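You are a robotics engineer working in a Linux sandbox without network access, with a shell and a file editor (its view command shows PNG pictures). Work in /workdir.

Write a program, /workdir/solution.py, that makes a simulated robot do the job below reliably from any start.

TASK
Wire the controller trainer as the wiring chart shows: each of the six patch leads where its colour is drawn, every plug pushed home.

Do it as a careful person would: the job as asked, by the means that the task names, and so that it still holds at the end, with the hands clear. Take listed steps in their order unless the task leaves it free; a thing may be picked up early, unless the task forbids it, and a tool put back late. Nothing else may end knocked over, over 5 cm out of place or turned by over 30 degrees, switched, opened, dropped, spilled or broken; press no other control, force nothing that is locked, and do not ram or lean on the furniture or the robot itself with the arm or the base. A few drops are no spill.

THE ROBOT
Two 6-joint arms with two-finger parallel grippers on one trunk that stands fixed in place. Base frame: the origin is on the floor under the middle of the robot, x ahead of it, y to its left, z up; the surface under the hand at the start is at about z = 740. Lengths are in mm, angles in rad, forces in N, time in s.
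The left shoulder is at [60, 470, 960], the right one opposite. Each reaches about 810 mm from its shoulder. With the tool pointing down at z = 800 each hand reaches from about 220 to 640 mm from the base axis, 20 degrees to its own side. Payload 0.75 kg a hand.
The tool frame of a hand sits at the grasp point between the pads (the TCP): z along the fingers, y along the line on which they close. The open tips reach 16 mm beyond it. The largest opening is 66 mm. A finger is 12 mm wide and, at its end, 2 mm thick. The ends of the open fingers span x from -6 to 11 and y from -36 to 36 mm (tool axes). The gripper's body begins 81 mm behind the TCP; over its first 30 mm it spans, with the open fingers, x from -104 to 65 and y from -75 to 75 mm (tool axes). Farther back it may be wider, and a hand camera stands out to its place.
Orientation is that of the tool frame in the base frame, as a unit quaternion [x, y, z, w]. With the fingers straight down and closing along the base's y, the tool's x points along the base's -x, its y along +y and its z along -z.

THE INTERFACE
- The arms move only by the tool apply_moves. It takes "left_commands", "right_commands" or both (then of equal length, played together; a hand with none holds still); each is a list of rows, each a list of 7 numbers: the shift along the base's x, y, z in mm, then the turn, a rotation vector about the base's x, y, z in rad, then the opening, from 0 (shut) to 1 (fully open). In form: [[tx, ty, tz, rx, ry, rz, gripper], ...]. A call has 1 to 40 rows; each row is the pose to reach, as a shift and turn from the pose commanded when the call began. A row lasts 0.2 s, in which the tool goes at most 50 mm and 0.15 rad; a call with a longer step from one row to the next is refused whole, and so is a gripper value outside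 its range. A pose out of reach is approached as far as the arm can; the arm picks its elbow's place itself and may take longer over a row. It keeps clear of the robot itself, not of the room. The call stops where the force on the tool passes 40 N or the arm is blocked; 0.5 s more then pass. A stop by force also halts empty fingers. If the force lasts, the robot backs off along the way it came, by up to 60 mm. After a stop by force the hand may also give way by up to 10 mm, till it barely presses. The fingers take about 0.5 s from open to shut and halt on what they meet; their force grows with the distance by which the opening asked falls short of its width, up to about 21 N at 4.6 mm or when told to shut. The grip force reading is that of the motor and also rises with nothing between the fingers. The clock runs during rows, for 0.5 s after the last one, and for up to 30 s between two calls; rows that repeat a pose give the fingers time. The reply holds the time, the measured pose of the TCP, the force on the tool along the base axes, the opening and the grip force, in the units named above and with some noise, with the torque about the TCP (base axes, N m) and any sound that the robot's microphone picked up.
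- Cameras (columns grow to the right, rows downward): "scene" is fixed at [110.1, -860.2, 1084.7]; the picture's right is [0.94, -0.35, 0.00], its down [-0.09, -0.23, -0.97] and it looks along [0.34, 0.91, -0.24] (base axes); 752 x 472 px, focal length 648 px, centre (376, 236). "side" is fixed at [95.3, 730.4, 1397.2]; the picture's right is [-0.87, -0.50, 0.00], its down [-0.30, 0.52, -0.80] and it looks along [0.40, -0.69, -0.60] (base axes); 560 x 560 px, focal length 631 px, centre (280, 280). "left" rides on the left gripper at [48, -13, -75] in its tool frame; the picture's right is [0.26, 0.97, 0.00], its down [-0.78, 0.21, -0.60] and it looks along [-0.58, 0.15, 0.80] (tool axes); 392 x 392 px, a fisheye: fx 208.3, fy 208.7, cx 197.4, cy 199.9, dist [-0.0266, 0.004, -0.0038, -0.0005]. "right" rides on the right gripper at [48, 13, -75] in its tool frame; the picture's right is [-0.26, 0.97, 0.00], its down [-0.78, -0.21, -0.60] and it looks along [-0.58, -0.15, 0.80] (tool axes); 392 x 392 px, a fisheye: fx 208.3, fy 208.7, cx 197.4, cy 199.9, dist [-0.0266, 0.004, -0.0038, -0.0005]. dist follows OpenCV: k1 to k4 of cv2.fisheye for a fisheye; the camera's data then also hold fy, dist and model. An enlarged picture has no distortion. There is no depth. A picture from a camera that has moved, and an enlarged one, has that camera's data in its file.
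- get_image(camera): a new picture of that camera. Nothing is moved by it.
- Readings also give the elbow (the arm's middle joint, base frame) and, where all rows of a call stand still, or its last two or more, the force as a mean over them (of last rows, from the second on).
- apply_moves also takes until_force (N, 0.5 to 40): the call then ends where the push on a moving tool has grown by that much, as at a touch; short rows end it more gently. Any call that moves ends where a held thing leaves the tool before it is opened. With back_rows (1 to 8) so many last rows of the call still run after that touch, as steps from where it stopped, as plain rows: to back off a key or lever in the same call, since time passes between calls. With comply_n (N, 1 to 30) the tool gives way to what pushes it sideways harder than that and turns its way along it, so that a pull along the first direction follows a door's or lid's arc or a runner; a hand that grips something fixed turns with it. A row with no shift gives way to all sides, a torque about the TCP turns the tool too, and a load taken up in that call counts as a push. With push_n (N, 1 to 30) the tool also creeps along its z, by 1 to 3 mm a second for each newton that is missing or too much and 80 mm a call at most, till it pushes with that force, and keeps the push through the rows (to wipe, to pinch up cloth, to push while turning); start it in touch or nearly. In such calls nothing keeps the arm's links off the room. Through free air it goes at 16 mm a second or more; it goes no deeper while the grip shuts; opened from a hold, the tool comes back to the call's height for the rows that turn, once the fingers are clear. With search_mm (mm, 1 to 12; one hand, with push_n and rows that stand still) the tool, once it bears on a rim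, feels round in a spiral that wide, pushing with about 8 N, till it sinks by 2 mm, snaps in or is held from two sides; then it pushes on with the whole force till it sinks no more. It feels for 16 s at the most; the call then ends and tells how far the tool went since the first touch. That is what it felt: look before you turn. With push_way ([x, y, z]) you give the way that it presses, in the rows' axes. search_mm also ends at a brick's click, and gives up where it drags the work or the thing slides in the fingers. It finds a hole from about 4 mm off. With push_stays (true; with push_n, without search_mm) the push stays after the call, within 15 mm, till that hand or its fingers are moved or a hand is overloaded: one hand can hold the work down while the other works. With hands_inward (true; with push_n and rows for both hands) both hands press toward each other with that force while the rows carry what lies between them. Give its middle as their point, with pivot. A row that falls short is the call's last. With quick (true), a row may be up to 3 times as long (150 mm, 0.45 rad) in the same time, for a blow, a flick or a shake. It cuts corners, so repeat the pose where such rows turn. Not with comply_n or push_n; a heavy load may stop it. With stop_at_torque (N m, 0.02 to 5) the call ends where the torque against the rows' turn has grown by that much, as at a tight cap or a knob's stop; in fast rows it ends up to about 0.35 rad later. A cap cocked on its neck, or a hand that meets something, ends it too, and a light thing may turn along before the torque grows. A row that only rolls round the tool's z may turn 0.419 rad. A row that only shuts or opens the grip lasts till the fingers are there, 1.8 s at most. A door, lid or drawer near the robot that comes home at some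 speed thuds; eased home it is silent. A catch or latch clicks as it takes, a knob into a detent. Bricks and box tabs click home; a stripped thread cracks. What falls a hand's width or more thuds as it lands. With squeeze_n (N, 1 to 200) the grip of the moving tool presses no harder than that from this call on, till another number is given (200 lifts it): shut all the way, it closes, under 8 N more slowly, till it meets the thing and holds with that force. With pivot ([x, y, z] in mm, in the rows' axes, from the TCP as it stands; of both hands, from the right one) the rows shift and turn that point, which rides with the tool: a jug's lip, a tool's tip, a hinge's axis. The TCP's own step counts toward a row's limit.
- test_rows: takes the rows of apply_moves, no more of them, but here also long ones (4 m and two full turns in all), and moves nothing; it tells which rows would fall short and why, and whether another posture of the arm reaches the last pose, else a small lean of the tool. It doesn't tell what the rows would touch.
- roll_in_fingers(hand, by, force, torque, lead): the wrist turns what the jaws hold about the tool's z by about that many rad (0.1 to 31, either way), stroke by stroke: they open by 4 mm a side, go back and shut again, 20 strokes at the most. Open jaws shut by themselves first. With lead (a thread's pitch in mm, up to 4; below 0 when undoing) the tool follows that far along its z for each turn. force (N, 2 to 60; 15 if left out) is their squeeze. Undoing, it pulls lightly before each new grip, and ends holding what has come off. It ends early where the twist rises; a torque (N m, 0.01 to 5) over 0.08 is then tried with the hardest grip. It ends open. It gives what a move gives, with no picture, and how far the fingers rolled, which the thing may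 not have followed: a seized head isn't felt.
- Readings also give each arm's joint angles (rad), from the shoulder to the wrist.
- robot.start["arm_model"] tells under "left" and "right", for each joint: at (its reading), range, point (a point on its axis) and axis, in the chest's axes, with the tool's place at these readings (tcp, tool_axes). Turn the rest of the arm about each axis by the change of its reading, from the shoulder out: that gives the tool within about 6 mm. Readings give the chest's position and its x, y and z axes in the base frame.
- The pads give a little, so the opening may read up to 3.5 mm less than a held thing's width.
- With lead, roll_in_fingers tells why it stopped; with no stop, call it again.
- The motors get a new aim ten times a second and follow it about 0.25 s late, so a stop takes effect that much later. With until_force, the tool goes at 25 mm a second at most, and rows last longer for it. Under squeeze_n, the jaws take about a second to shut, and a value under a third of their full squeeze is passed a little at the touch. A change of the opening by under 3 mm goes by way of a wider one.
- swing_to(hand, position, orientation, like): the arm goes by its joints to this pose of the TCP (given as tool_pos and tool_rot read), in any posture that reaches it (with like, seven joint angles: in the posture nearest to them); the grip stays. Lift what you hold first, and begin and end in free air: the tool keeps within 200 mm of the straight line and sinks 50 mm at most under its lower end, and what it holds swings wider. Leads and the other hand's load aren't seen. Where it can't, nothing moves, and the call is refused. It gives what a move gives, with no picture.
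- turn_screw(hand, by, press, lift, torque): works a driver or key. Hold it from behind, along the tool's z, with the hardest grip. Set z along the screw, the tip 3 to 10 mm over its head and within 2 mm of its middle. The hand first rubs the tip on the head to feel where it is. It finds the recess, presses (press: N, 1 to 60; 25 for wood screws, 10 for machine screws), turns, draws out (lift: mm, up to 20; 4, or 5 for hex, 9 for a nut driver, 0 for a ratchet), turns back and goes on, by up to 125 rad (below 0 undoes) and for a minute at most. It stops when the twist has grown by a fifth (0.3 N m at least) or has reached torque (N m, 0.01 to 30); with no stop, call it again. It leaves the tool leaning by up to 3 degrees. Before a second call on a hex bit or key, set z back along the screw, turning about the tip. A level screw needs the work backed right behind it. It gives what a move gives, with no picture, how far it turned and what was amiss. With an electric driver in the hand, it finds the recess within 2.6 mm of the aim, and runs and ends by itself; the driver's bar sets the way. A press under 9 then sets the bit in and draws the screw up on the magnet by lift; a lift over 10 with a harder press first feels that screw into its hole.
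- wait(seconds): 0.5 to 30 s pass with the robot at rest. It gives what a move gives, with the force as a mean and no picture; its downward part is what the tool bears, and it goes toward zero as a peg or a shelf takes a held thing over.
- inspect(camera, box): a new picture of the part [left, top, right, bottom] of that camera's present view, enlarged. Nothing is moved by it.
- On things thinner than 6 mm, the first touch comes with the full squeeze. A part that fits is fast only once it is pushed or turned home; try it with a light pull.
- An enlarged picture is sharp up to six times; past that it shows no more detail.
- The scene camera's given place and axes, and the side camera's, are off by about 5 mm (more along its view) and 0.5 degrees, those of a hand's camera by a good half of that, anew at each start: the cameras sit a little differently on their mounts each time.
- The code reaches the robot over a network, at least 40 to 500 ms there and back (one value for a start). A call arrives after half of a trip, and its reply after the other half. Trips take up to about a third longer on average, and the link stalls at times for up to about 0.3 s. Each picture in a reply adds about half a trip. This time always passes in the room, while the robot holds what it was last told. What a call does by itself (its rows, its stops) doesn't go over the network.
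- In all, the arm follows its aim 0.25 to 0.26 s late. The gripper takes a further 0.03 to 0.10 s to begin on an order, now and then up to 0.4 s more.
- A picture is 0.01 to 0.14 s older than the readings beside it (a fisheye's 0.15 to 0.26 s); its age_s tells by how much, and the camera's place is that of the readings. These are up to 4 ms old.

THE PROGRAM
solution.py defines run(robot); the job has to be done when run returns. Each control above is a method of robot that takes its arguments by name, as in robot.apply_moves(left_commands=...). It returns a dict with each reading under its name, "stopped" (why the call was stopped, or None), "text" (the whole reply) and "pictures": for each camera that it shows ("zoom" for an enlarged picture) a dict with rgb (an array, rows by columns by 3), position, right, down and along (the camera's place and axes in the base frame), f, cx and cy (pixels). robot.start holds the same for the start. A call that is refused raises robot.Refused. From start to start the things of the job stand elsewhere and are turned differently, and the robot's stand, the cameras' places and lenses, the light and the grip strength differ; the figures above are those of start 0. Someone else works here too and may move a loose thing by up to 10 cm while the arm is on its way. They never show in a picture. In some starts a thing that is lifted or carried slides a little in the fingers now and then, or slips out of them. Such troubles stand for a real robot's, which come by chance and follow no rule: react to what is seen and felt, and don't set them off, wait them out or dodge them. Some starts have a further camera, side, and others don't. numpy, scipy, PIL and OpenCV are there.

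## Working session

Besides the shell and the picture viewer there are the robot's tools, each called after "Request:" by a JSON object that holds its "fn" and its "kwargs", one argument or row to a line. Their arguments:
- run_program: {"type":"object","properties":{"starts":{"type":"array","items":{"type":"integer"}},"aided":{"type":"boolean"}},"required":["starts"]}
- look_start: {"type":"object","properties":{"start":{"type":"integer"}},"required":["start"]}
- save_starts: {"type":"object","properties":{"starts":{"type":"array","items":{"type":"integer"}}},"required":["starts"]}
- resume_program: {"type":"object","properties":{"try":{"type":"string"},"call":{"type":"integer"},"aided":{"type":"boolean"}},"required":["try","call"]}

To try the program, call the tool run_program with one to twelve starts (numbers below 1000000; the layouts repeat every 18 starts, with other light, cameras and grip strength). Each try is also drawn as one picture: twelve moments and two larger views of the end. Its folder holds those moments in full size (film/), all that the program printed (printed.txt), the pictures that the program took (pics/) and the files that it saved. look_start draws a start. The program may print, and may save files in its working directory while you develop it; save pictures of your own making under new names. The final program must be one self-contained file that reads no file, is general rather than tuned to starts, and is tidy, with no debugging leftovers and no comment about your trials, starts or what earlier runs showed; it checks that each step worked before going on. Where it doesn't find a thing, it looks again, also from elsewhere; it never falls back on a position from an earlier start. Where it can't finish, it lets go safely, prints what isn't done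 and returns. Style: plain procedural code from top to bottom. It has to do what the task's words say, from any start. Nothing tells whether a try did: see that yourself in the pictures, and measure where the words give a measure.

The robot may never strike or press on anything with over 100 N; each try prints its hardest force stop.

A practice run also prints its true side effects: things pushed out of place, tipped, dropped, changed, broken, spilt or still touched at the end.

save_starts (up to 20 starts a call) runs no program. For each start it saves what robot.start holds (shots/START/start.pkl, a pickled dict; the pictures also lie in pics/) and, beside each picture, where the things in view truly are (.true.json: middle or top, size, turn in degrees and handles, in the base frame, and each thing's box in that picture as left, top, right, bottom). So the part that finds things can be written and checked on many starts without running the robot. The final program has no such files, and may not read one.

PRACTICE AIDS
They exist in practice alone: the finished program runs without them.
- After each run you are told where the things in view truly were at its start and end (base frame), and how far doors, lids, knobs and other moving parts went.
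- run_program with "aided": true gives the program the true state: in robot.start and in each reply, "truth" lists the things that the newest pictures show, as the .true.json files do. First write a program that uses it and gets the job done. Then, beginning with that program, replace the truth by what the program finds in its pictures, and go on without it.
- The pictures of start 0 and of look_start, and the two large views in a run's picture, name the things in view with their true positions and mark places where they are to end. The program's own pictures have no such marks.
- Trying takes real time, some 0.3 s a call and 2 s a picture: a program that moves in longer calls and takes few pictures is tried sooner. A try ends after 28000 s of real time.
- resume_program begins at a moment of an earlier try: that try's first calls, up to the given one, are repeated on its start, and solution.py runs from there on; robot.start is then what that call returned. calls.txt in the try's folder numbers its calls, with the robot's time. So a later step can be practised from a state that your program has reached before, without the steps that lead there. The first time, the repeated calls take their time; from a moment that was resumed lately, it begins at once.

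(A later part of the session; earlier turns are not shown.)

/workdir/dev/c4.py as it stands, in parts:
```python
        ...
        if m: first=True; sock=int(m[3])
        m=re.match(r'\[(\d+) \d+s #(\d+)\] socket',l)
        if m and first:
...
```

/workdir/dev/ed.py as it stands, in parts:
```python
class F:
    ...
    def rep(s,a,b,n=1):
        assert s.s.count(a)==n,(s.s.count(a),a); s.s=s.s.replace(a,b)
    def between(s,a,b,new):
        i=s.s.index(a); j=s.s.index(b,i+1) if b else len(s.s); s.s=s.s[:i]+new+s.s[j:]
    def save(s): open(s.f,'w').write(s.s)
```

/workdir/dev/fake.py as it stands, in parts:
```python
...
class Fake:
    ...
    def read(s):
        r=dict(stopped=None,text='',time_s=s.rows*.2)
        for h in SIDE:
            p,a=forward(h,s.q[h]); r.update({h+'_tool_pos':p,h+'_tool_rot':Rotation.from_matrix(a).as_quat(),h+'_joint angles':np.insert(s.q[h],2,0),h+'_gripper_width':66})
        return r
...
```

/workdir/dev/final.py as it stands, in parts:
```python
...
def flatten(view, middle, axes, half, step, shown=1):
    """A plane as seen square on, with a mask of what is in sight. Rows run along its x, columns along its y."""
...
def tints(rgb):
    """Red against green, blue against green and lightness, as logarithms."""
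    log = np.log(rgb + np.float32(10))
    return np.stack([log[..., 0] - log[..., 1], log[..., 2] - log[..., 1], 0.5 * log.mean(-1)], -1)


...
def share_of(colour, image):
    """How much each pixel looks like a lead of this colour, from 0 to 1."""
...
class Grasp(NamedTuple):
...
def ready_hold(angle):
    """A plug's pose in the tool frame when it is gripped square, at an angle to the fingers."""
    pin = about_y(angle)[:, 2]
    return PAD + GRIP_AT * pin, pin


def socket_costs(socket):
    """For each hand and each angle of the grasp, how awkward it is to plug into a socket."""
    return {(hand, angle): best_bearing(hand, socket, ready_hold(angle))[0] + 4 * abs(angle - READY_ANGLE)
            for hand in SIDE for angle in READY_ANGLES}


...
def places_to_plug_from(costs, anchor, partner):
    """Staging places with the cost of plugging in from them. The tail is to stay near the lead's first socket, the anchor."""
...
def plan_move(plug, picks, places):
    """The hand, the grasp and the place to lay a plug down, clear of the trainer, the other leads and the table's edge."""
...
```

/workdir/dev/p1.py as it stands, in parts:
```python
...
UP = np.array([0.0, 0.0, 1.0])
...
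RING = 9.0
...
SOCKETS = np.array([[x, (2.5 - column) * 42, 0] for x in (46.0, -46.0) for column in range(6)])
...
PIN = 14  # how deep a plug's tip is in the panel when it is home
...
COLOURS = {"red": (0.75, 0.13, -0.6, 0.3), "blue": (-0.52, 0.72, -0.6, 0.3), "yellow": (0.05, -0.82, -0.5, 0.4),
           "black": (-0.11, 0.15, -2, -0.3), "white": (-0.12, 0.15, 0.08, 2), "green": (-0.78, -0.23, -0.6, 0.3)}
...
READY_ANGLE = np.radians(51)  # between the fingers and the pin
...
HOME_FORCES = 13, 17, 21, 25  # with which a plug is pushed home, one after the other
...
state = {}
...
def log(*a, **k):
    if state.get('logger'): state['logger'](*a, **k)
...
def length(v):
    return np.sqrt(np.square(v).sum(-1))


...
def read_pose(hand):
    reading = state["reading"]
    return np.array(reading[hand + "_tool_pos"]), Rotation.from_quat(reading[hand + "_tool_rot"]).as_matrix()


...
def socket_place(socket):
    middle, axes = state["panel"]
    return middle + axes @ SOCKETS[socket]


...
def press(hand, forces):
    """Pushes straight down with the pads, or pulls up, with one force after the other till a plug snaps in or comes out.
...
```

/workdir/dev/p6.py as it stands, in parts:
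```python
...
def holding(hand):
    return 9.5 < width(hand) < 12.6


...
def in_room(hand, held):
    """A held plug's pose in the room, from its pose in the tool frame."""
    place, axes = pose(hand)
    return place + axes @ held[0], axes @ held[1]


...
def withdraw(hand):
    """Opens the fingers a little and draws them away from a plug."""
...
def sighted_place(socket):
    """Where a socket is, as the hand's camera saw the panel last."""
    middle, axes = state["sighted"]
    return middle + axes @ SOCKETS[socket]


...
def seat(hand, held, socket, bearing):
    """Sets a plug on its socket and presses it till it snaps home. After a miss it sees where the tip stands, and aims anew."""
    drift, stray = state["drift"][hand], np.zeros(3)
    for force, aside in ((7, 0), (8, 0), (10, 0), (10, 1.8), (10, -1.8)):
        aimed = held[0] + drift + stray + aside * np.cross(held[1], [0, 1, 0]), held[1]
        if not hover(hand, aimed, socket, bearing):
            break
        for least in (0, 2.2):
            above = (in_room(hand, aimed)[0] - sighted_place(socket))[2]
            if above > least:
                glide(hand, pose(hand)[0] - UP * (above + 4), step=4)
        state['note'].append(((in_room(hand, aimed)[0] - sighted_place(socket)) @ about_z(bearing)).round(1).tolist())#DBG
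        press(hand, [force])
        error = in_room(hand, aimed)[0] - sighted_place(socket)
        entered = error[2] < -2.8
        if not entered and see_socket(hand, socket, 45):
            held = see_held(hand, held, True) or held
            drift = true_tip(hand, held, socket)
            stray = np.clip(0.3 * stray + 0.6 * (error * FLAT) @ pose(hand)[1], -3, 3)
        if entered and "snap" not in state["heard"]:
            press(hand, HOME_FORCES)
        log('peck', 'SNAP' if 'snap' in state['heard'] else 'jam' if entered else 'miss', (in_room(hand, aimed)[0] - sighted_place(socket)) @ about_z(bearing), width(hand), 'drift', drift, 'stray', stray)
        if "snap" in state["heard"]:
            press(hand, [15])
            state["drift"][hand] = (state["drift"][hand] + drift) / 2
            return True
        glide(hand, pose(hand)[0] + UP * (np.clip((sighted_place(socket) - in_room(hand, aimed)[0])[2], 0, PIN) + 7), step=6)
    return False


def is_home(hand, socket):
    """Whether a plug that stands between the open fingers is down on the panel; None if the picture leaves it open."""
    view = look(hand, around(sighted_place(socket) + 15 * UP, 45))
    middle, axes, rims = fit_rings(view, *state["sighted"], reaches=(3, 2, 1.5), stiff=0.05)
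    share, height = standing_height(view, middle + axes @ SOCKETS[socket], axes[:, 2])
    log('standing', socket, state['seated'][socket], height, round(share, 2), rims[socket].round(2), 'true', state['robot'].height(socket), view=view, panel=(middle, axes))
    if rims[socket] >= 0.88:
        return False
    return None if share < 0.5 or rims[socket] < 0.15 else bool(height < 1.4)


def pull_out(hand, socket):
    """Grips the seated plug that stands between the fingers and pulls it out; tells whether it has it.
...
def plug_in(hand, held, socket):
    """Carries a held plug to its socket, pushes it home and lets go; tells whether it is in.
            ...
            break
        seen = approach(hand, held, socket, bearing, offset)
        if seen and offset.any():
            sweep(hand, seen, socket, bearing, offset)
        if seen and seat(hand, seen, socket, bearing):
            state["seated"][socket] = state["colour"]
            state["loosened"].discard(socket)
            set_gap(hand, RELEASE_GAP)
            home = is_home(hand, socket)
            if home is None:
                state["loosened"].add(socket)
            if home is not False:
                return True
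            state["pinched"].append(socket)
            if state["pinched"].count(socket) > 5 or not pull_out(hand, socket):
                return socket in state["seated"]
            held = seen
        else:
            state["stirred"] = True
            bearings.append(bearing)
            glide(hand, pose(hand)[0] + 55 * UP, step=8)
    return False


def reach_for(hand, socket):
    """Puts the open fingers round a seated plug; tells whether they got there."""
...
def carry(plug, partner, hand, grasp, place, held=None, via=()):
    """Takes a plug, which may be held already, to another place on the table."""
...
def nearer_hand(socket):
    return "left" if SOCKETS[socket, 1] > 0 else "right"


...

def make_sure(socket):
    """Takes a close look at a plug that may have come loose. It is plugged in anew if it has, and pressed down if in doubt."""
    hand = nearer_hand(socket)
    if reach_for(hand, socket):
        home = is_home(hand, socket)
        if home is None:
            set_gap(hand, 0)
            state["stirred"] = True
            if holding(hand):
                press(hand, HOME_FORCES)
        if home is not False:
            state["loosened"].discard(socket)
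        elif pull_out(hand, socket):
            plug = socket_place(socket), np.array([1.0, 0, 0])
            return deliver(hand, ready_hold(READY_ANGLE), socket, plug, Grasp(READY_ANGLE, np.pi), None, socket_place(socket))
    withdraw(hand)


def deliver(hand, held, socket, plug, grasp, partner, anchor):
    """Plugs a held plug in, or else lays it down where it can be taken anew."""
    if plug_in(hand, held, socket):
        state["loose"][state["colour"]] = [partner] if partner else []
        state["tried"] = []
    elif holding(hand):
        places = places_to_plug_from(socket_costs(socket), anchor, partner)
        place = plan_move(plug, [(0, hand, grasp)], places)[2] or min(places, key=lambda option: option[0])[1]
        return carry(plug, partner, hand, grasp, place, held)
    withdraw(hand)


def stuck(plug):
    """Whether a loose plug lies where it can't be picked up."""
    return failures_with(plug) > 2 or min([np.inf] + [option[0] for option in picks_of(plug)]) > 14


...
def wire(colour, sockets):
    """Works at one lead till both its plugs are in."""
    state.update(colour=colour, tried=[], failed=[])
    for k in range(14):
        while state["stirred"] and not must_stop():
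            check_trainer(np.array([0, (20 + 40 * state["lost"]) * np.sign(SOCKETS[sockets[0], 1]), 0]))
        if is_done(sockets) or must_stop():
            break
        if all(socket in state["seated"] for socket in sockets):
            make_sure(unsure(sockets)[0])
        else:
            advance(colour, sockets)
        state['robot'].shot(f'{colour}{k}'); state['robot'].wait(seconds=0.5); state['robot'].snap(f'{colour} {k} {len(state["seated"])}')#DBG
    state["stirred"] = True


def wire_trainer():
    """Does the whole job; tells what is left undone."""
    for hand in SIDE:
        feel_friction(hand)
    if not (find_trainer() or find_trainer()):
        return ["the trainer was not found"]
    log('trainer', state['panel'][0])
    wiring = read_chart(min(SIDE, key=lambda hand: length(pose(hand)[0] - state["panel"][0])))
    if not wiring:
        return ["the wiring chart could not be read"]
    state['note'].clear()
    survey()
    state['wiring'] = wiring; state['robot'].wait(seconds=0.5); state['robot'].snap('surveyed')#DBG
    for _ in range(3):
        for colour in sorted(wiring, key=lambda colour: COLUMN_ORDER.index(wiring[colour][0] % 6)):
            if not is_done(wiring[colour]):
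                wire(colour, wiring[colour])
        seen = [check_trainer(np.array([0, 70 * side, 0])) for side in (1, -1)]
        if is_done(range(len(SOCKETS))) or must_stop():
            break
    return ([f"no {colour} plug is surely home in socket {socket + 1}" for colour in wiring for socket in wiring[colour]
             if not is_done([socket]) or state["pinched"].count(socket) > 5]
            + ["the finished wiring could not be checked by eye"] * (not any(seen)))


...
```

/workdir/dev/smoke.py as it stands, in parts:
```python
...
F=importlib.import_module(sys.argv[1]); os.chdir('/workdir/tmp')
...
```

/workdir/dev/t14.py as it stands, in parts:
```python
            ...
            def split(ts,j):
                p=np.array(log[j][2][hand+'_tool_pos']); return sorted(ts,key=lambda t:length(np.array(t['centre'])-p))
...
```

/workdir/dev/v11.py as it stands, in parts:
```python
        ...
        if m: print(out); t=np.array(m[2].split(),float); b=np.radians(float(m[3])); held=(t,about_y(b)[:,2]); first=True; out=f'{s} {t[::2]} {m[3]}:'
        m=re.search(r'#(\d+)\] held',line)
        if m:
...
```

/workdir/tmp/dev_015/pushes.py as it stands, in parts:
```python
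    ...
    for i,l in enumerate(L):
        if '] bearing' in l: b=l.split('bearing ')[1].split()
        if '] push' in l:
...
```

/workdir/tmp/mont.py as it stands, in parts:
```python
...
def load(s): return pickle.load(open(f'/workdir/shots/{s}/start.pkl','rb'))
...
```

```bash
cd /workdir/dev; sed -n 1,75p p1.py; grep -n "def press" -A22 p1.py; grep -n "def flatten" -A16 p1.py p2.py; grep -n "def begin" -A22 p2.py; cat ed.py
```

```text
"""Wires the controller trainer with six patch leads, as its wiring chart shows."""
import functools
import itertools
from typing import NamedTuple

import cv2
import numpy as np
from scipy.optimize import least_squares, linear_sum_assignment
from scipy.spatial import KDTree
from scipy.spatial.transform import Rotation

UP = np.array([0.0, 0.0, 1.0])
FLAT = np.array([1.0, 1.0, 0.0])
SIDE = {"left": 1, "right": -1}
OTHER = {"left": "right", "right": "left"}
OPENING = 66.0

JOINT_LOW = np.array([-1.9, -1.7, 0.45, -2.95, 0.2, -2.95])
JOINT_HIGH = np.array([1.9, 1.17, 3.0, 2.95, 2.13, 2.95])
FRICTION = np.array([0.002, 0.019, 0.005, 0.002, 0.002, 0.002])  # usual lag of each joint behind its aim
STIFFNESS = np.array([250, 215, 480, 63, 250, 10])  # N m for each rad that a joint is held off its aim
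UPPER_ARM, ELBOW_BEND, FOREARM, HAND_LENGTH = 305.85, 0.196, 300.0, 199.7
FINGER = ((-3, 9, 2.5, 16), (-9, 14, 7, -2), (-14, 18, 12, -18), (-19, 23, 17, -35), (-28, 31, 21, -58),
          (-22, 22, 21, -75))  # sections: least x, greatest x, thickness, z
TIPS = 20  # so many of the hand's points lie on the ends of the fingers

TABLE_Z, TRAINER_HEIGHT = 740.0, 50.0
TRAINER_MIDDLE, TRAINER_HALF = np.array([6.5, 0, -25]), np.array([94.5, 134, 25])
FIELD = 430  # how far to each side the table is free for work
RING = 9.0
# Sockets in the panel's frame: the far row from left to right, then the near row.
SOCKETS = np.array([[x, (2.5 - column) * 42, 0] for x in (46.0, -46.0) for column in range(6)])
# The columns are wired from the middle outward, the left ones first: loops on the right overhang the way to the left.
COLUMN_ORDER = 2, 3, 1, 0, 4, 5
CHART_SCALE, CHART_LEAN = 1.03, np.radians(60)
CHART_MIDDLE, CHART_HALF = np.array([-14, 0, -10]), np.array([158, 218, 14])  # the sheet, from its drawing

PLUG = np.array([(0, 0.7), (2, 1.6), (13.99, 1.6), (14, 5.2), (15, 6.05), (44, 6.05), (47, 3.8), (57, 2.6)])  # radius by length
PIN = 14  # how deep a plug's tip is in the panel when it is home
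WOOD = (0.14, -0.24, 2.4)  # tints of the table
# The leads against the wood: red less green, blue less green, least and greatest lightness.
COLOURS = {"red": (0.75, 0.13, -0.6, 0.3), "blue": (-0.52, 0.72, -0.6, 0.3), "yellow": (0.05, -0.82, -0.5, 0.4),
           "black": (-0.11, 0.15, -2, -0.3), "white": (-0.12, 0.15, 0.08, 2), "green": (-0.78, -0.23, -0.6, 0.3)}
PAD, GRIP_AT = np.array([0.4, 0, 11]), 35  # where the pads grip: in the tool frame, and from the plug's tip
READY_ANGLE = np.radians(51)  # between the fingers and the pin
READY_ANGLES = READY_ANGLE + np.radians([-15, -10, -5, 0, 5, 11])
GRASP_GAP, RELEASE_GAP = 26.0, 23.0
HOME_FORCES = 13, 17, 21, 25  # with which a plug is pushed home, one after the other
SWEEP = 18  # how far beside its socket a plug is set down, to shove a cable out of its way
SLACK = 235  # how far from its seated plug a lead's other end can lie undisturbed
TRAIL = 290  # how far a loose plug trails behind the carried end of its lead
FAR_OUT = 565  # how far ahead a plug must lie for the other end of its lead to stay on the table
LANE = -145  # where a lead is drawn past the trainer's front, in the panel's frame
DETOURS = ((0, 0), (0, -60), (50, 0), (0, 60), (0, -120), (50, 60), (110, 0), (-40, 0), (110, -80), (110, 80), (-80, 0),
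           (-80, 60), (180, 0))  # of a path: upward, and away from the robot
SNAG = 10  # the pull that shows a lead to be caught; a harder one drags the trainer
STEP = 1.5  # mm for each pixel of a top view
TIME_LIMIT = 2300

state = {}
#DEBUG
def log(*a, **k):
    if state.get('logger'): state['logger'](*a, **k)
#END


# ---------------------------------------------------------------- geometry

def length(v):
    return np.sqrt(np.square(v).sum(-1))


def unit(v):
    return np.asarray(v, float) / (length(v)[..., None] + 1e-12)

350:def press(hand, forces):
351-    """Pushes straight down with the pads, or pulls up, with one force after the other till a plug snaps in or comes out.
352-
353-    The joints are soft, so each is aimed beyond its place by as much as its share of the load asks.
354-    """
355-    start, last = read_joints(hand), read_pose(hand)
356-    place, axes = last
357-    nudged = [forward(hand, start + step) for step in np.eye(6) / 1000]
358-    torques = np.array([(place + axes @ PAD - p - a @ PAD)[2] for p, a in nudged])
359-    state["heard"] = ""
360-    for force in (*forces, 0):
361-        if not force or "snap" not in state["heard"] and read_pose(hand)[0][2] < place[2] + PIN:
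362-            q = inverse(hand, place * FLAT + read_pose(hand)[0] * UP, axes, start)
363-            aim = q + force * torques / STIFFNESS + state["friction"][hand] * np.clip(5 * force * torques, -1, 1)
364-            steps = np.linspace(inverse(hand, *last, start), aim, 3)[[1, 2, 2]]
365-            last = forward(hand, aim) if send(hand, [forward(hand, step) for step in steps], last) else read_pose(hand)
366-            state['note'].append((force, (read_pose(hand)[0] - place).round(1).tolist()))#DBG
367-
368-
369-def travel(hand, goal, height):
370-    """Takes the arm through free air to these joint angles; tells whether it got there."""
371-    for _ in range(3):
372-        follow(hand, plan_path(hand, goal, height))
p2.py:24:def flatten(view, middle, axes, half, step, shown=1):
p2.py-25-    """A plane as seen square on, with a mask of what is in sight. Rows run along its x, columns along its y."""
p2.py-26-    x, y = (step * np.arange(-int(h / step), int(h / step) + 1) for h in half)
p2.py-27-    pixels = project(view, middle + x[:, None, None] * axes[:, 0] + y[None, :, None] * axes[:, 1])
p2.py-28-    shrink = step * view["f"] / length(middle - view["place"])
p2.py-29-    image = cv2.GaussianBlur(view["rgb"].astype(np.float32), (0, 0), max(0.3, 0.35 * shrink))
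p2.py-30-    return sample(image, pixels), (sample(in_sight(view) * shown, pixels) > 0.99).astype(np.float32)
p2.py-31-
p2.py-32-
p2.py-33-def edges_along(values):
p2.py-34-    """For each row of samples: where it changes most, as a fraction of the row, and by how much."""
p2.py-35-    rows = np.arange(len(values))
p2.py-36-    k = np.clip(values.argmax(1), 1, values.shape[1] - 2)
p2.py-37-    before, peak, after = values[rows, k - 1], values[rows, k], values[rows, k + 1]
p2.py-38-    shift = np.clip(0.5 * (before - after) / np.minimum(before - 2 * peak + after, -1e-9), -1, 1)
p2.py-39-    return (k + shift + 1) / (values.shape[1] + 1), peak
p2.py-40-
203:def begin(robot):
204-    level = TABLE_Z + TRAINER_HEIGHT
205-    state.clear()
206-    state.update(robot=robot, reading=robot.start, heard="", stirred=False, lost=0, views=[], note=[],
207-                 gap={hand: OPENING for hand in SIDE}, offsets={hand: np.zeros(9) for hand in SIDE},
208-                 friction={hand: FRICTION.copy() for hand in SIDE}, drift={hand: np.zeros(3) for hand in SIDE},
209-                 panel=(np.array([450.0, 0, level]), np.eye(3)),
210-                 chart=(np.array([800.0, 0, 800]), np.eye(3), np.array([160.0, 350, 250])),
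211-                 wood={}, cables=np.zeros((1, 3)), loose={}, seated={}, loosened=set(),
212-                 tried=[], failed=[], pinched=[], restarted=[])
213-    state["lens"] = {hand: ([picture["cx"], picture["cy"]], picture["f"], len(picture["rgb"]))
214-                     for hand, picture in robot.start.get("pictures", {}).items()}
class F:
    def __init__(s,f): s.f=f; s.s=open(f).read()
    def rep(s,a,b,n=1):
        assert s.s.count(a)==n,(s.s.count(a),a); s.s=s.s.replace(a,b)
    def between(s,a,b,new):
        i=s.s.index(a); j=s.s.index(b,i+1) if b else len(s.s); s.s=s.s[:i]+new+s.s[j:]
    def save(s): open(s.f,'w').write(s.s)
```

```bash
cd /workdir/dev; cat > t21.py <<'E'
import pickle,re,glob
from p6 import *
def cables_on(view, place, axes, lo, hi, h):
    image, mask = flatten(view, place + h * UP, axes, (30, 30), 0.5)
    image = tints(image)
    image += [*COLOURS["white"][:2], 0] - np.median(image[mask > 0], axis=0)
    r = length(np.indices(mask.shape).T - 60) / 2
    rim = image[(r > lo) & (r < hi) & (mask > 0)]
    return {c: round(float(share_of(c, rim + [0, 0, 0.3 * (c == "white")]).mean()),2) for c in COLOURS if c!='black'}
cases=[(125,214,4),(125,200,4),(125,49,3),(123,114,0),(123,122,0),(123,130,0),(123,138,0),(123,146,0),(123,156,0),(124,107,9),(124,220,4),(124,281,4),(124,328,5),(130,128,4),(130,136,4),(129,78,9),(129,231,10)]
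ims=[]
for s,k,sock in cases:
    L=open(f'/workdir/runs/031_start{s}/log.txt').read().split('\n')
    i=[j for j,l in enumerate(L) if f'#{k}] standing' in l][0]
    b=max(j for j in range(i) if '] bearing' in L[j])
    socks=[int(re.search(r'#(\d+)\]',l).group(1)) for l in L[b:i] if '] socket' in l]
    out=[]
    for kk,lo,hi in ((socks[1],4,8),(k,4,8.5)):
        view,plug,panel=pickle.load(open(f'/workdir/runs/031_start{s}/dbg/{kk:03d}.pkl','rb'))
        place=panel[0]+panel[1]@SOCKETS[sock]
        out.append({c:v for c,v in cables_on(view,place,panel[1],lo,hi,1).items() if v>0.005})
        im=flatten(view,place+UP,panel[1],(24,24),0.25)[0][...,::-1].clip(0,255).astype(np.uint8).copy(); cv2.putText(im,f'{s}:{kk}',(3,14),0,.5,(0,255,255),1); ims.append(im)
    print(s,k,sock,L[i].split()[5],out)
while len(ims)%8: ims.append(ims[0]*0)
cv2.imwrite('/workdir/tmp/b.png',np.vstack([np.hstack(ims[i:i+8]) for i in range(0,len(ims),8)]))
E
python t21.py
```

```text
Traceback (most recent call last):
  File "/workdir/dev/t21.py", line 21, in <module>
    out.append({c:v for c,v in cables_on(view,place,panel[1],lo,hi,1).items() if v>0.005})
                               ~~~~~~~~~^^^^^^^^^^^^^^^^^^^^^^^^^^^^^
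  File "/workdir/dev/t21.py", line 4, in cables_on
    image, mask = flatten(view, place + h * UP, axes, (30, 30), 0.5)
                  ~~~~~~~^^^^^^^^^^^^^^^^^^^^^^^^^^^^^^^^^^^^^^^^^^^
  File "/workdir/dev/p2.py", line 30, in flatten
    return sample(image, pixels), (sample(in_sight(view) * shown, pixels) > 0.99).astype(np.float32)
                                          ~~~~~~~~^^^^^^
  File "/workdir/dev/p2.py", line 16, in in_sight
    eye, camera = mount(view["hand"], state["offsets"][view["hand"]][6:])
                                      ~~~~~^^^^^^^^^^^
KeyError: 'offsets'
```

View /workdir/tmp/b.png

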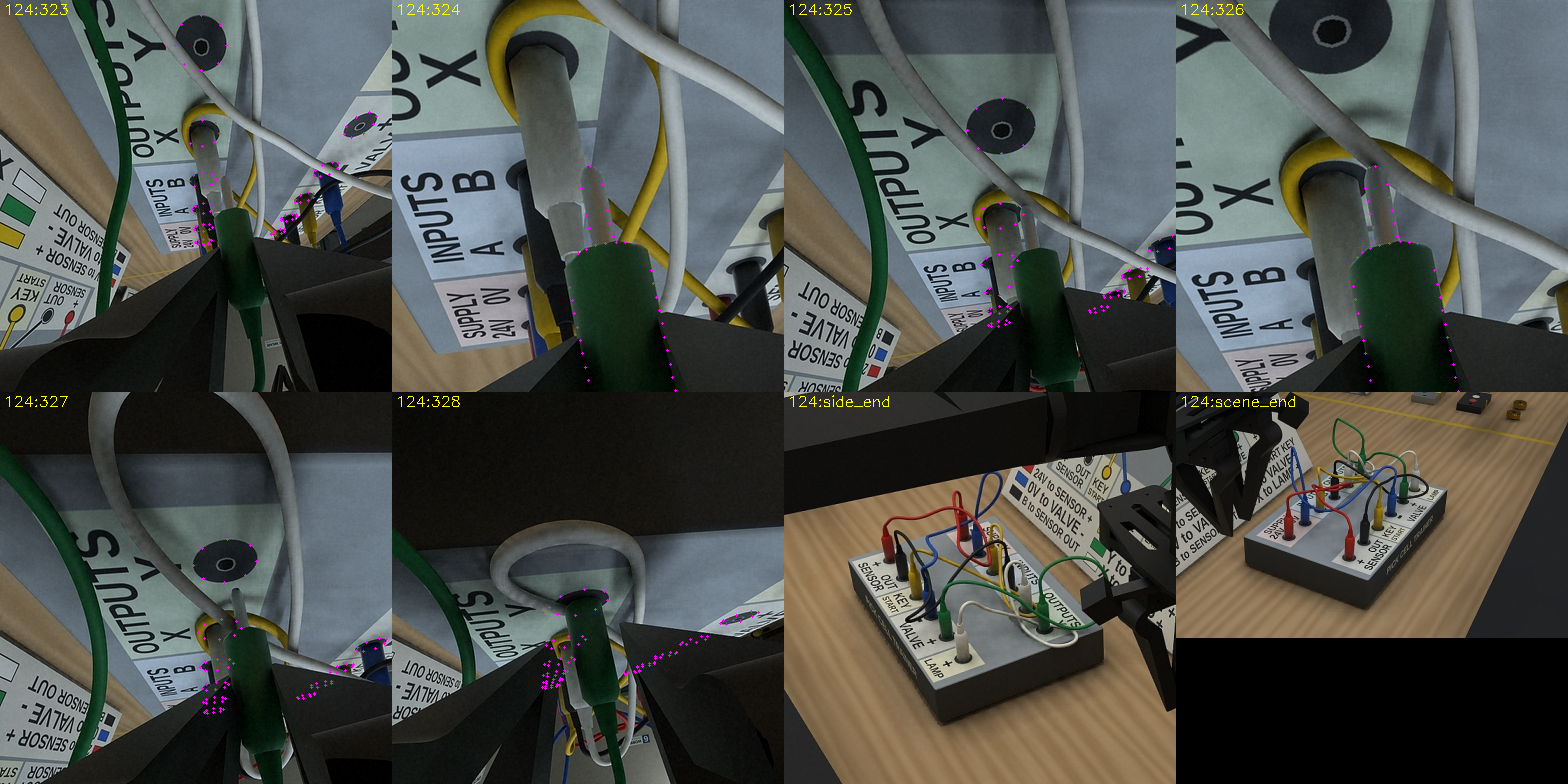

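```bash
cd /workdir/dev; sed -i 's/^cases=/state.update(offsets={h:np.zeros(9) for h in SIDE})\ncases=/' t21.py; python t21.py
```

```text
125 214 4 white [{'blue': 0.28, 'white': 0.08, 'green': 0.01}, {'blue': 0.12, 'yellow': 0.05, 'white': 0.31, 'green': 0.02}]
125 200 4 white [{'blue': 0.24, 'green': 0.01}, {'blue': 0.18, 'white': 0.37, 'green': 0.03}]
125 49 3 black [{'blue': 0.17, 'yellow': 0.07, 'white': 0.02, 'green': 0.03}, {'blue': 0.03, 'yellow': 0.65, 'white': 0.06, 'green': 0.01}]
123 114 0 red [{'blue': 0.21, 'white': 0.06, 'green': 0.04}, {'red': 0.23, 'blue': 0.09, 'white': 0.05, 'green': 0.02}]
123 122 0 red [{'blue': 0.24, 'white': 0.1, 'green': 0.04}, {'red': 0.24, 'blue': 0.08, 'white': 0.05, 'green': 0.02}]
123 130 0 red [{'blue': 0.26, 'white': 0.07, 'green': 0.05}, {'red': 0.22, 'blue': 0.07, 'white': 0.07, 'green': 0.02}]
123 138 0 red [{'blue': 0.26, 'white': 0.09, 'green': 0.04}, {'red': 0.03, 'blue': 0.15, 'white': 0.05, 'green': 0.04}]
123 146 0 red [{'blue': 0.24, 'white': 0.02, 'green': 0.04}, {'red': 0.07, 'blue': 0.08, 'white': 0.03, 'green': 0.02}]
123 156 0 red [{'blue': 0.15, 'white': 0.12, 'green': 0.03}, {'red': 0.06, 'blue': 0.08, 'white': 0.05, 'green': 0.02}]
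124 107 9 blue [{'blue': 0.31, 'white': 0.06, 'green': 0.03}, {'blue': 0.29, 'white': 0.07, 'green': 0.01}]
124 220 4 white [{'blue': 0.19, 'yellow': 0.2, 'white': 0.01, 'green': 0.01}, {'blue': 0.08, 'yellow': 0.25, 'white': 0.13, 'green': 0.02}]
124 281 4 white [{'blue': 0.19, 'yellow': 0.25, 'white': 0.05, 'green': 0.01}, {'blue': 0.09, 'yellow': 0.17, 'white': 0.19, 'green': 0.02}]
124 328 5 green [{'blue': 0.28, 'white': 0.01, 'green': 0.01}, {'blue': 0.09, 'white': 0.18, 'green': 0.24}]
130 128 4 white [{'blue': 0.16, 'yellow': 0.26, 'white': 0.01, 'green': 0.01}, {'blue': 0.08, 'yellow': 0.38, 'white': 0.22, 'green': 0.02}]
130 136 4 white [{'blue': 0.17, 'yellow': 0.22, 'white': 0.07, 'green': 0.01}, {'blue': 0.07, 'yellow': 0.46, 'white': 0.15, 'green': 0.02}]
129 78 9 blue [{'blue': 0.3, 'white': 0.05, 'green': 0.03}, {'blue': 0.09, 'yellow': 0.2, 'white': 0.04, 'green': 0.01}]
129 231 10 green [{'blue': 0.29, 'white': 0.05, 'green': 0.03}, {'blue': 0.06, 'white': 0.03, 'green': 0.27}]
```

View /workdir/tmp/b.png

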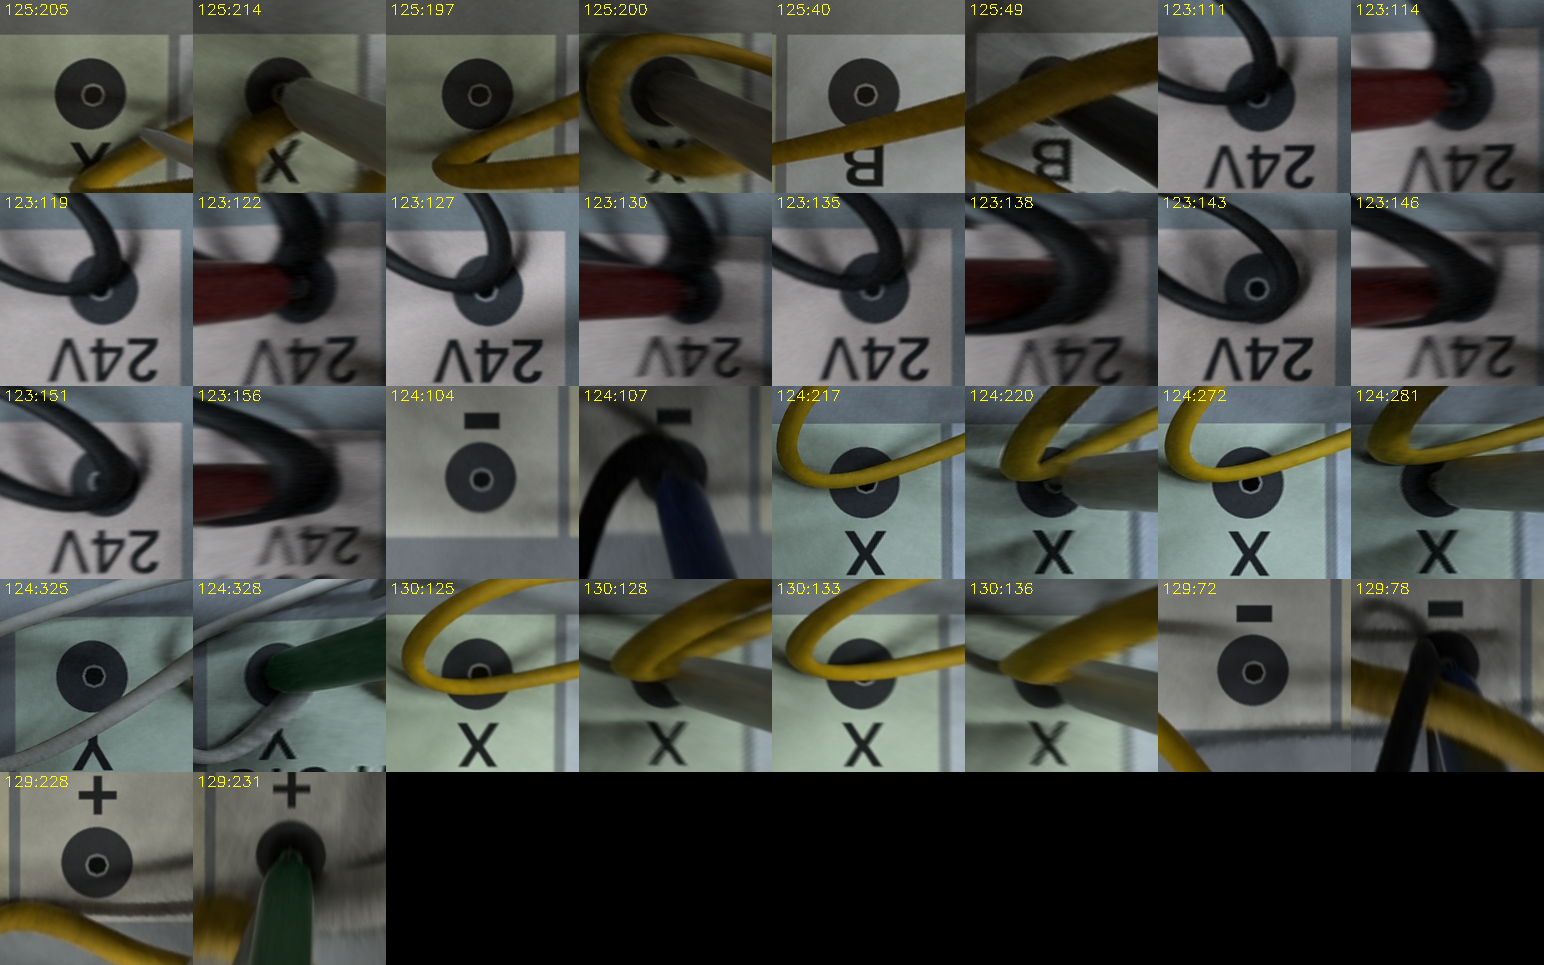

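```bash
cd /workdir/dev; sed -i 's/share_of(c, rim + \[0, 0, 0.3 \* (c == "white")\]).mean()/(share_of(c, rim + [0, 0, 0.3 * (c == "white")])>0.65).mean()/' t21.py; python t21.py; grep -n "def way_out" -B1 -A1 p5.py; sed -n 330,349p p1.py; cat build.py; cat smoke.py | head -60
```

```text
125 214 4 white [{'white': 0.08}, {'yellow': 0.04, 'white': 0.3}]
125 200 4 white [{'white': 0.01}, {'white': 0.3}]
125 49 3 black [{'yellow': 0.03, 'white': 0.02}, {'yellow': 0.64, 'white': 0.06}]
123 114 0 red [{'white': 0.06}, {'red': 0.25, 'white': 0.04}]
123 122 0 red [{'white': 0.09}, {'red': 0.25, 'white': 0.05}]
123 130 0 red [{'white': 0.07}, {'red': 0.24, 'white': 0.06}]
123 138 0 red [{'white': 0.09}, {'white': 0.04}]
123 146 0 red [{'white': 0.01}, {'red': 0.03, 'white': 0.02}]
123 156 0 red [{'white': 0.11}, {'red': 0.01, 'white': 0.04}]
124 107 9 blue [{'white': 0.05}, {'blue': 0.13, 'white': 0.07}]
124 220 4 white [{'yellow': 0.21, 'white': 0.01}, {'yellow': 0.23, 'white': 0.11}]
124 281 4 white [{'yellow': 0.26, 'white': 0.05}, {'yellow': 0.16, 'white': 0.17}]
124 328 5 green [{'white': 0.01}, {'white': 0.18, 'green': 0.14}]
130 128 4 white [{'yellow': 0.26, 'white': 0.01}, {'yellow': 0.39, 'white': 0.18}]
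130 136 4 white [{'yellow': 0.22, 'white': 0.06}, {'yellow': 0.45, 'white': 0.13}]
129 78 9 blue [{'white': 0.04}, {'blue': 0.02, 'yellow': 0.19, 'white': 0.04}]
129 231 10 green [{'white': 0.04}, {'white': 0.03, 'green': 0.28}]
199-
200:def way_out(hand, place, axes, gap):
201-    """The direction in which the open hand comes to a grasp and leaves it, or None: along the fingers if there is room."""
    lost = []
    for way in (-1, 1, -1, 1, -1, 1):
        goal = joints(hand) + [0, 0.03 * way, 0, 0, 0, 0]
        follow(hand, [goal])
        lost.append(way * (goal - joints(hand))[1])
    state["friction"][hand][1] += np.clip(np.mean(lost[2:]) / 2, -0.009, 0.009)
    log('friction', hand, 1000 * np.array(lost), 1000 * state["friction"][hand])


def glide(hand, place, axes=None, step=15.0, **options):
    """Moves the tool along a straight line; tells by how much it falls short."""
    p0, a0 = pose(hand)
    swing = np.zeros(3) if axes is None else turn_of(axes @ a0.T)
    path = [joints(hand)]
    for t in np.linspace(0, 1, int(length(place - p0) / step) + 2)[1:]:
        path.append(inverse(hand, p0 + t * (place - p0), turn(t * swing) @ a0, path[-1]))
    follow(hand, path[1:], **options)
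    return length(pose(hand)[0] - place)


import re,ast,sys
text=open('/workdir/dev/p1.py').read()
for k in range(2,7): text+=open(f'/workdir/dev/p{k}.py').read().split('#CUT\n',1)[1]
text=re.sub(r'#DEBUG\n.*?#END\n','',text,flags=re.S)
lines=[l for l in text.split('\n') if not l.rstrip().endswith('#DBG') and not l.strip().startswith(('log(',"state['note']"))]
text='\n'.join(lines)
for a,b in ((' views=[], note=[],',''),('.get("pictures", {})','["pictures"]'),('for k in range(14)','for _ in range(14)')):
    assert text.count(a)==1,a; text=text.replace(a,b)
text=re.sub(r'^TIME_LIMIT = \d+','TIME_LIMIT = '+(sys.argv[1] if len(sys.argv)>1 else '4000'),text,flags=re.M)
tree=ast.parse(text)
for f in ast.walk(tree):
    if isinstance(f,ast.FunctionDef):
        st={n.id for n in ast.walk(f) if isinstance(n,ast.Name) and isinstance(n.ctx,ast.Store)}|{a.arg for a in f.args.args}
        ld={n.id for n in ast.walk(f) if isinstance(n,ast.Name) and isinstance(n.ctx,ast.Load)}
        if st-ld-{'_'}: print('unused in',f.name,st-ld-{'_'})
for k,l in enumerate(text.split('\n')):
    if "'" in re.sub(r'#.*|""".*|".*?"','',l) and not l.strip().endswith('.') : print('quote',k+1,l[:100])
    if len(l)>130: print('long',k+1,len(l),l.strip()[:70])
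open('/workdir/dev/final.py','w').write(text); print(len(text.split('\n')),'lines')
import pickle,sys,os,importlib,numpy as np
F=importlib.import_module(sys.argv[1]); os.chdir('/workdir/tmp')
from scipy.spatial.transform import Rotation
S=pickle.load(open('/workdir/runs/024_start58/state_755.pkl','rb'))
class R:
    Refused=ValueError
    def __init__(s,snag):
        s.n=0; s.snag=snag; s.r={'time_s':0,'stopped':None,'left_gripper_width':10.9,'left_ft_force':[0,0,0]}
        s.put(np.array([275.,-60,805]),F.about_y(np.pi),None); s.start=dict(s.r,pictures={})
    def put(s,p,a,like):
        q=F.inverse('left',p,a,like); s.r=dict(s.r,**{'left_tool_pos':p.tolist(),'left_tool_rot':Rotation.from_matrix(a).as_quat().tolist(),'left_joint angles':np.insert(q,2,0).tolist()})
    def shot(s,l): print('shot')
    def apply_moves(s,left_commands=None,**k):
        row=np.array(left_commands[-1]); r=s.r; s.n+=1
        p=np.array(r['left_tool_pos'])+row[:3]
        s.put(p,F.turn(row[3:6])@Rotation.from_quat(r['left_tool_rot']).as_matrix(),np.delete(r['left_joint angles'],2))
        s.r.update({'left_gripper_width':max(10.9,row[6]*66),'left_ft_force':[0,0,-max(0,(p[1]-60)/10)*s.snag]})
        print(s.n,p.round(),np.round(s.r['left_ft_force'][2]),end=' | '); return s.r
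for snag,via in ((0,[[246.0, 66.0, 846.0], [233.0, 256.0, 846.0], [410.0, 597.0, 961.0]]),(1,[[246.0, 66.0, 846.0], [233.0, 256.0, 846.0], [410.0, 597.0, 961.0]]),(0,())):
    r=R(snag); F.begin(r); F.state.update(S,failed=[],lost=0); F.state['gap']['left']=0; F.state['colour']='red'; F.make_room=lambda *a:None
    pin=np.array([1.,0,0]); plug=np.array([522.,346.,746.6])+30*pin,pin
    F.carry(plug,plug,'left',F.Grasp(np.pi/2,np.pi),plug,F.ready_hold(np.pi/2),via)
    print('\n',F.state['failed'],F.state['stirred'],F.failures_with(F.state['loose']['red'][0]),F.must_stop())
w=S['wiring']; print(sorted(w,key=lambda colour: F.COLUMN_ORDER.index(w[colour][0] % 6)))
```

```bash
cd /workdir/dev; cat > e31.py <<'E'
from ed import F
f=F('p1.py')
f.rep('''till a plug snaps in or comes out.

    The joints are soft, so each is aimed beyond its place by as much as its share of the load asks.
''','''till a plug snaps in or comes out.

    The joints are soft, so each is aimed beyond its place by as much as its share of the load asks. Gives the force it took.
''')
f.rep('''    state["heard"] = ""
    for force in (*forces, 0):
''','''    state["heard"], hardest = "", 0
    for force in (*forces, 0):
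''')
f.rep('''            state['note'].append((force, (read_pose(hand)[0] - place).round(1).tolist()))#DBG
''','''            state['note'].append((force, (read_pose(hand)[0] - place).round(1).tolist()))#DBG
            hardest = force or hardest
    return hardest
''')
f.rep('''SLACK = 235''','''PINCH_LIMIT = 7  # how often a plug that sits on a cable is pulled out again
SLACK = 235''')
f.save()
f=F('p2.py')
f.rep('''tried=[], failed=[], pinched=[], restarted=[])''','''tried=[], failed=[], restarted=[],
                 pinched=[], blocked=[], cushioned=False, covered=np.zeros((len(SOCKETS), len(COLOURS))))''')
f.save()
f=F('p3.py')
f.s+='''

def cables_on(view, place, axes):
    """How much of a socket's dark rim each colour covers. A black cable does not show there, so it gets a fixed share."""
    image, mask = flatten(view, place + UP, axes, (30, 30), 0.5)
    image, radius = tints(image), length(np.indices(mask.shape).T - 60) / 2
    rim = image[(radius > 4) & (radius < RING - 0.5)] - np.median(image[mask == mask.max()], axis=0) + [*COLOURS["white"][:2], 0]
    return [0.1 if colour == "black" else (share_of(colour, rim + [0, 0, 0.3 * (colour == "white")]) > 0.65).mean()
            for colour in COLOURS]
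'''
f.save()
f=F('p6.py')
f.rep('''    """Sets a plug on its socket and presses it till it snaps home. After a miss it sees where the tip stands, and aims anew."""
''','''    """Sets a plug on its socket and presses it till it snaps home. After a miss it sees where the tip stands, and aims anew.

    A plug that snaps only under a hard push, and well short of its depth, is cushioned by a cable.
    """
''')
f.rep('''            press(hand, HOME_FORCES)
        log('peck',''','''            force = press(hand, HOME_FORCES)
        log('peck',''')
f.rep('''        if "snap" in state["heard"]:
            press(hand, [15])
''','''        if "snap" in state["heard"]:
            state["cushioned"] = force > HOME_FORCES[0] and (in_room(hand, aimed)[0] - sighted_place(socket))[2] > 1.2 - PIN
            press(hand, [15])
''')
f.rep('''    log('standing',''','''    state["covered"][socket] += cables_on(view, middle + axes @ SOCKETS[socket], axes)
    log('standing',''')
f.rep('''            home = is_home(hand, socket)
            if home is None:
                state["loosened"].add(socket)
            if home is not False:
                return True
            state["pinched"].append(socket)
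            if state["pinched"].count(socket) > 5 or not pull_out(hand, socket):
                return socket in state["seated"]
            held = seen
''','''            home, tries = is_home(hand, socket), state["pinched"].count(socket) + 1
            if home is None:
                state["loosened"].add(socket)
            if home is not False and not (state["cushioned"] and tries < 3):
                return True
            state["pinched"].append(socket)
            if tries > PINCH_LIMIT or not pull_out(hand, socket):
                return socket in state["seated"]
            if tries in (4, 6):
                state["blocked"].append(socket)
                break
            held = seen
''')
f.rep('''state["pinched"].count(socket) > 5]''','''state["pinched"].count(socket) > PINCH_LIMIT]''')
f.rep('''            return deliver(hand, ready_hold(READY_ANGLE), socket, plug, Grasp(READY_ANGLE, np.pi), None, socket_place(socket))
''','''            return deliver(hand, ready_hold(READY_ANGLE), socket, plug, Grasp(READY_ANGLE, np.pi), None, seated_end())
''')
f.rep('''def make_sure(socket):''','''def seated_end():
    """Where the present lead is plugged in."""
    return next(socket_place(socket) for socket, colour in state["seated"].items() if colour == state["colour"])


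def make_sure(socket):''')
f.between('def deliver(','def stuck(','''def give_way(blocked):
    """Unplugs the lead whose cable keeps getting under the plug of a socket, and lays that end aside till later."""
    seated, own, covered = state["seated"], state["colour"], dict(zip(COLOURS, state["covered"][blocked]))
    options = [(covered[colour], -length(SOCKETS[socket] - SOCKETS[blocked]), socket)
               for socket, colour in seated.items() if list(seated.values()).count(colour) == 2]
    log('give way', blocked, covered, options)
    if options:
        socket = max(options)[2]
        hand, state["colour"] = nearer_hand(socket), seated[socket]
        if reach_for(hand, socket) and pull_out(hand, socket):
            plug = socket_place(socket), np.array([1.0, 0, 0])
            set_aside(hand, ready_hold(READY_ANGLE), socket, plug, Grasp(READY_ANGLE, np.pi), None, seated_end())
        else:
            withdraw(hand)
        state["colour"] = own


def set_aside(hand, held, socket, plug, grasp, partner, anchor):
    """Lays a held plug down where it can be taken anew to its socket."""
    places = places_to_plug_from(socket_costs(socket), anchor, partner)
    place = plan_move(plug, [(0, hand, grasp)], places)[2] or min(places, key=lambda option: option[0])[1]
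    carry(plug, partner, hand, grasp, place, held)


def deliver(hand, held, socket, plug, grasp, partner, anchor):
    """Plugs a held plug in, or else sets it aside."""
    if plug_in(hand, held, socket):
        state["loose"][state["colour"]] = [partner] if partner else []
        state["tried"] = []
    elif holding(hand):
        return set_aside(hand, held, socket, plug, grasp, partner, anchor)
    withdraw(hand)


''')
f.rep('''        if all(socket in state["seated"] for socket in sockets):
            make_sure(''','''        if state["blocked"]:
            give_way(state["blocked"].pop())
        elif all(socket in state["seated"] for socket in sockets):
            make_sure(''')
f.save()
E
python e31.py && python build.py 3600 && python undefined.py final && python smoke.py final | tail -3; cat build_logged.py; ls ../runs/031_start123/*.pkl; cat ../runs/031_start123/calls.txt | sed -n 690,700p | cut -c1-200
```

```text
1902 lines
unused: ['functools', 'NamedTuple', 'run']
1 [275. -60. 844.] 0 | 2 [275. -60. 883.] 0 | 3 [275. -60. 922.] 0 | 4 [264. -32. 900.] 0 | 5 [283.  -2. 905.] 0 | 6 [302.  27. 910.] 0 | 7 [322.  57. 914.] 0 | 8 [341.  86. 919.] -0.0 | 9 [361. 116. 924.] -0.0 | 10 [380. 145. 928.] -0.0 | 11 [400. 175. 933.] -0.0 | 12 [419. 204. 938.] -0.0 | 13 [438. 233. 942.] -0.0 | 14 [458. 263. 947.] -0.0 | 15 [477. 292. 952.] -0.0 | 16 [497. 321. 956.] -0.0 | 17 [516. 351. 961.] -0.0 | 18 [516. 351. 925.] -0.0 | 19 [516. 351. 888.] -0.0 | 20 [516. 350. 852.] -0.0 | 21 [516. 350. 816.] -0.0 | 22 [516. 350. 797.] -0.0 | 23 [516. 350. 760.] -0.0 | 24 [516. 350. 760.] -0.0 | 25 [516. 350. 812.] -0.0 | 
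 [] False 0 False
['yellow', 'black', 'blue', 'red', 'white', 'green']
import re
text=open('/workdir/dev/p1.py').read()
for k in range(2,7): text+=open(f'/workdir/dev/p{k}.py').read().split('#CUT\n',1)[1]
for a,b in (("state['robot'].shot(f'{colour}{k}'); state['robot'].wait(seconds=0.5); ",""),("state['robot'].wait(seconds=0.5); ",""),
            (", view=look(hand, around(sighted_place(socket), 45)))",")"),("def run(robot):","def run_job(robot):")):
    assert text.count(a)==1,a; text=text.replace(a,b)
text=text.replace("""state['robot'].snap(f'{colour} {k} {len(state["seated"])}')#DBG""","""state['robot'].snap(f'{colour} {k} {len(state["seated"])}'); k < 3 and colour in ('white', 'red', 'green') and len(state['seated']) in (6, 10) and state['robot'].shot(f'{colour}{k}')""")
text=re.sub(r'^TIME_LIMIT = \d+','TIME_LIMIT = 2900',text,flags=re.M)
rec=open('rec.py').read().split('def restore')[0]
rec=re.sub(r'^ +import p[35]\n','',rec,flags=re.M).replace('p3.','').replace('p5.','')
text+='\n\n'+rec+'''
def run(robot):
    import traceback
    robot=Rec(robot)
    try: run_job(robot); robot.shot('end')
    except Exception: log(traceback.format_exc()); print(traceback.format_exc()[-300:])
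    finally: print(len(state['seated']),round(robot.t),round(time.process_time())); robot.save()
'''
open('logged.py','w').write(text)
../runs/031_start123/calls.pkl
../runs/031_start123/state_1018.pkl
../runs/031_start123/state_1062.pkl
../runs/031_start123/state_109.pkl
../runs/031_start123/state_1095.pkl
../runs/031_start123/state_1130.pkl
../runs/031_start123/state_132.pkl
../runs/031_start123/state_168.pkl
../runs/031_start123/state_209.pkl
../runs/031_start123/state_220.pkl
../runs/031_start123/state_233.pkl
../runs/031_start123/state_263.pkl
../runs/031_start123/state_276.pkl
../runs/031_start123/state_303.pkl
../runs/031_start123/state_341.pkl
../runs/031_start123/state_368.pkl
../runs/031_start123/state_407.pkl
../runs/031_start123/state_432.pkl
../runs/031_start123/state_467.pkl
../runs/031_start123/state_498.pkl
../runs/031_start123/state_546.pkl
../runs/031_start123/state_70.pkl
../runs/031_start123/state_795.pkl
../runs/031_start123/state_833.pkl
../runs/031_start123/state_859.pkl
../runs/031_start123/state_900.pkl
../runs/031_start123/state_935.pkl
../runs/031_start123/state_968.pkl
690 1398.4 s apply_moves
691 1399.7 s apply_moves
692 1400.9 s apply_moves
693 1402.2 s apply_moves
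694 1403.5 s apply_moves
695 1404.8 s apply_moves
696 1405.0 s inspect
697 1406.4 s apply_moves
698 1407.7 s apply_moves
699 1409.0 s apply_moves
700 1410.2 s apply_moves
```

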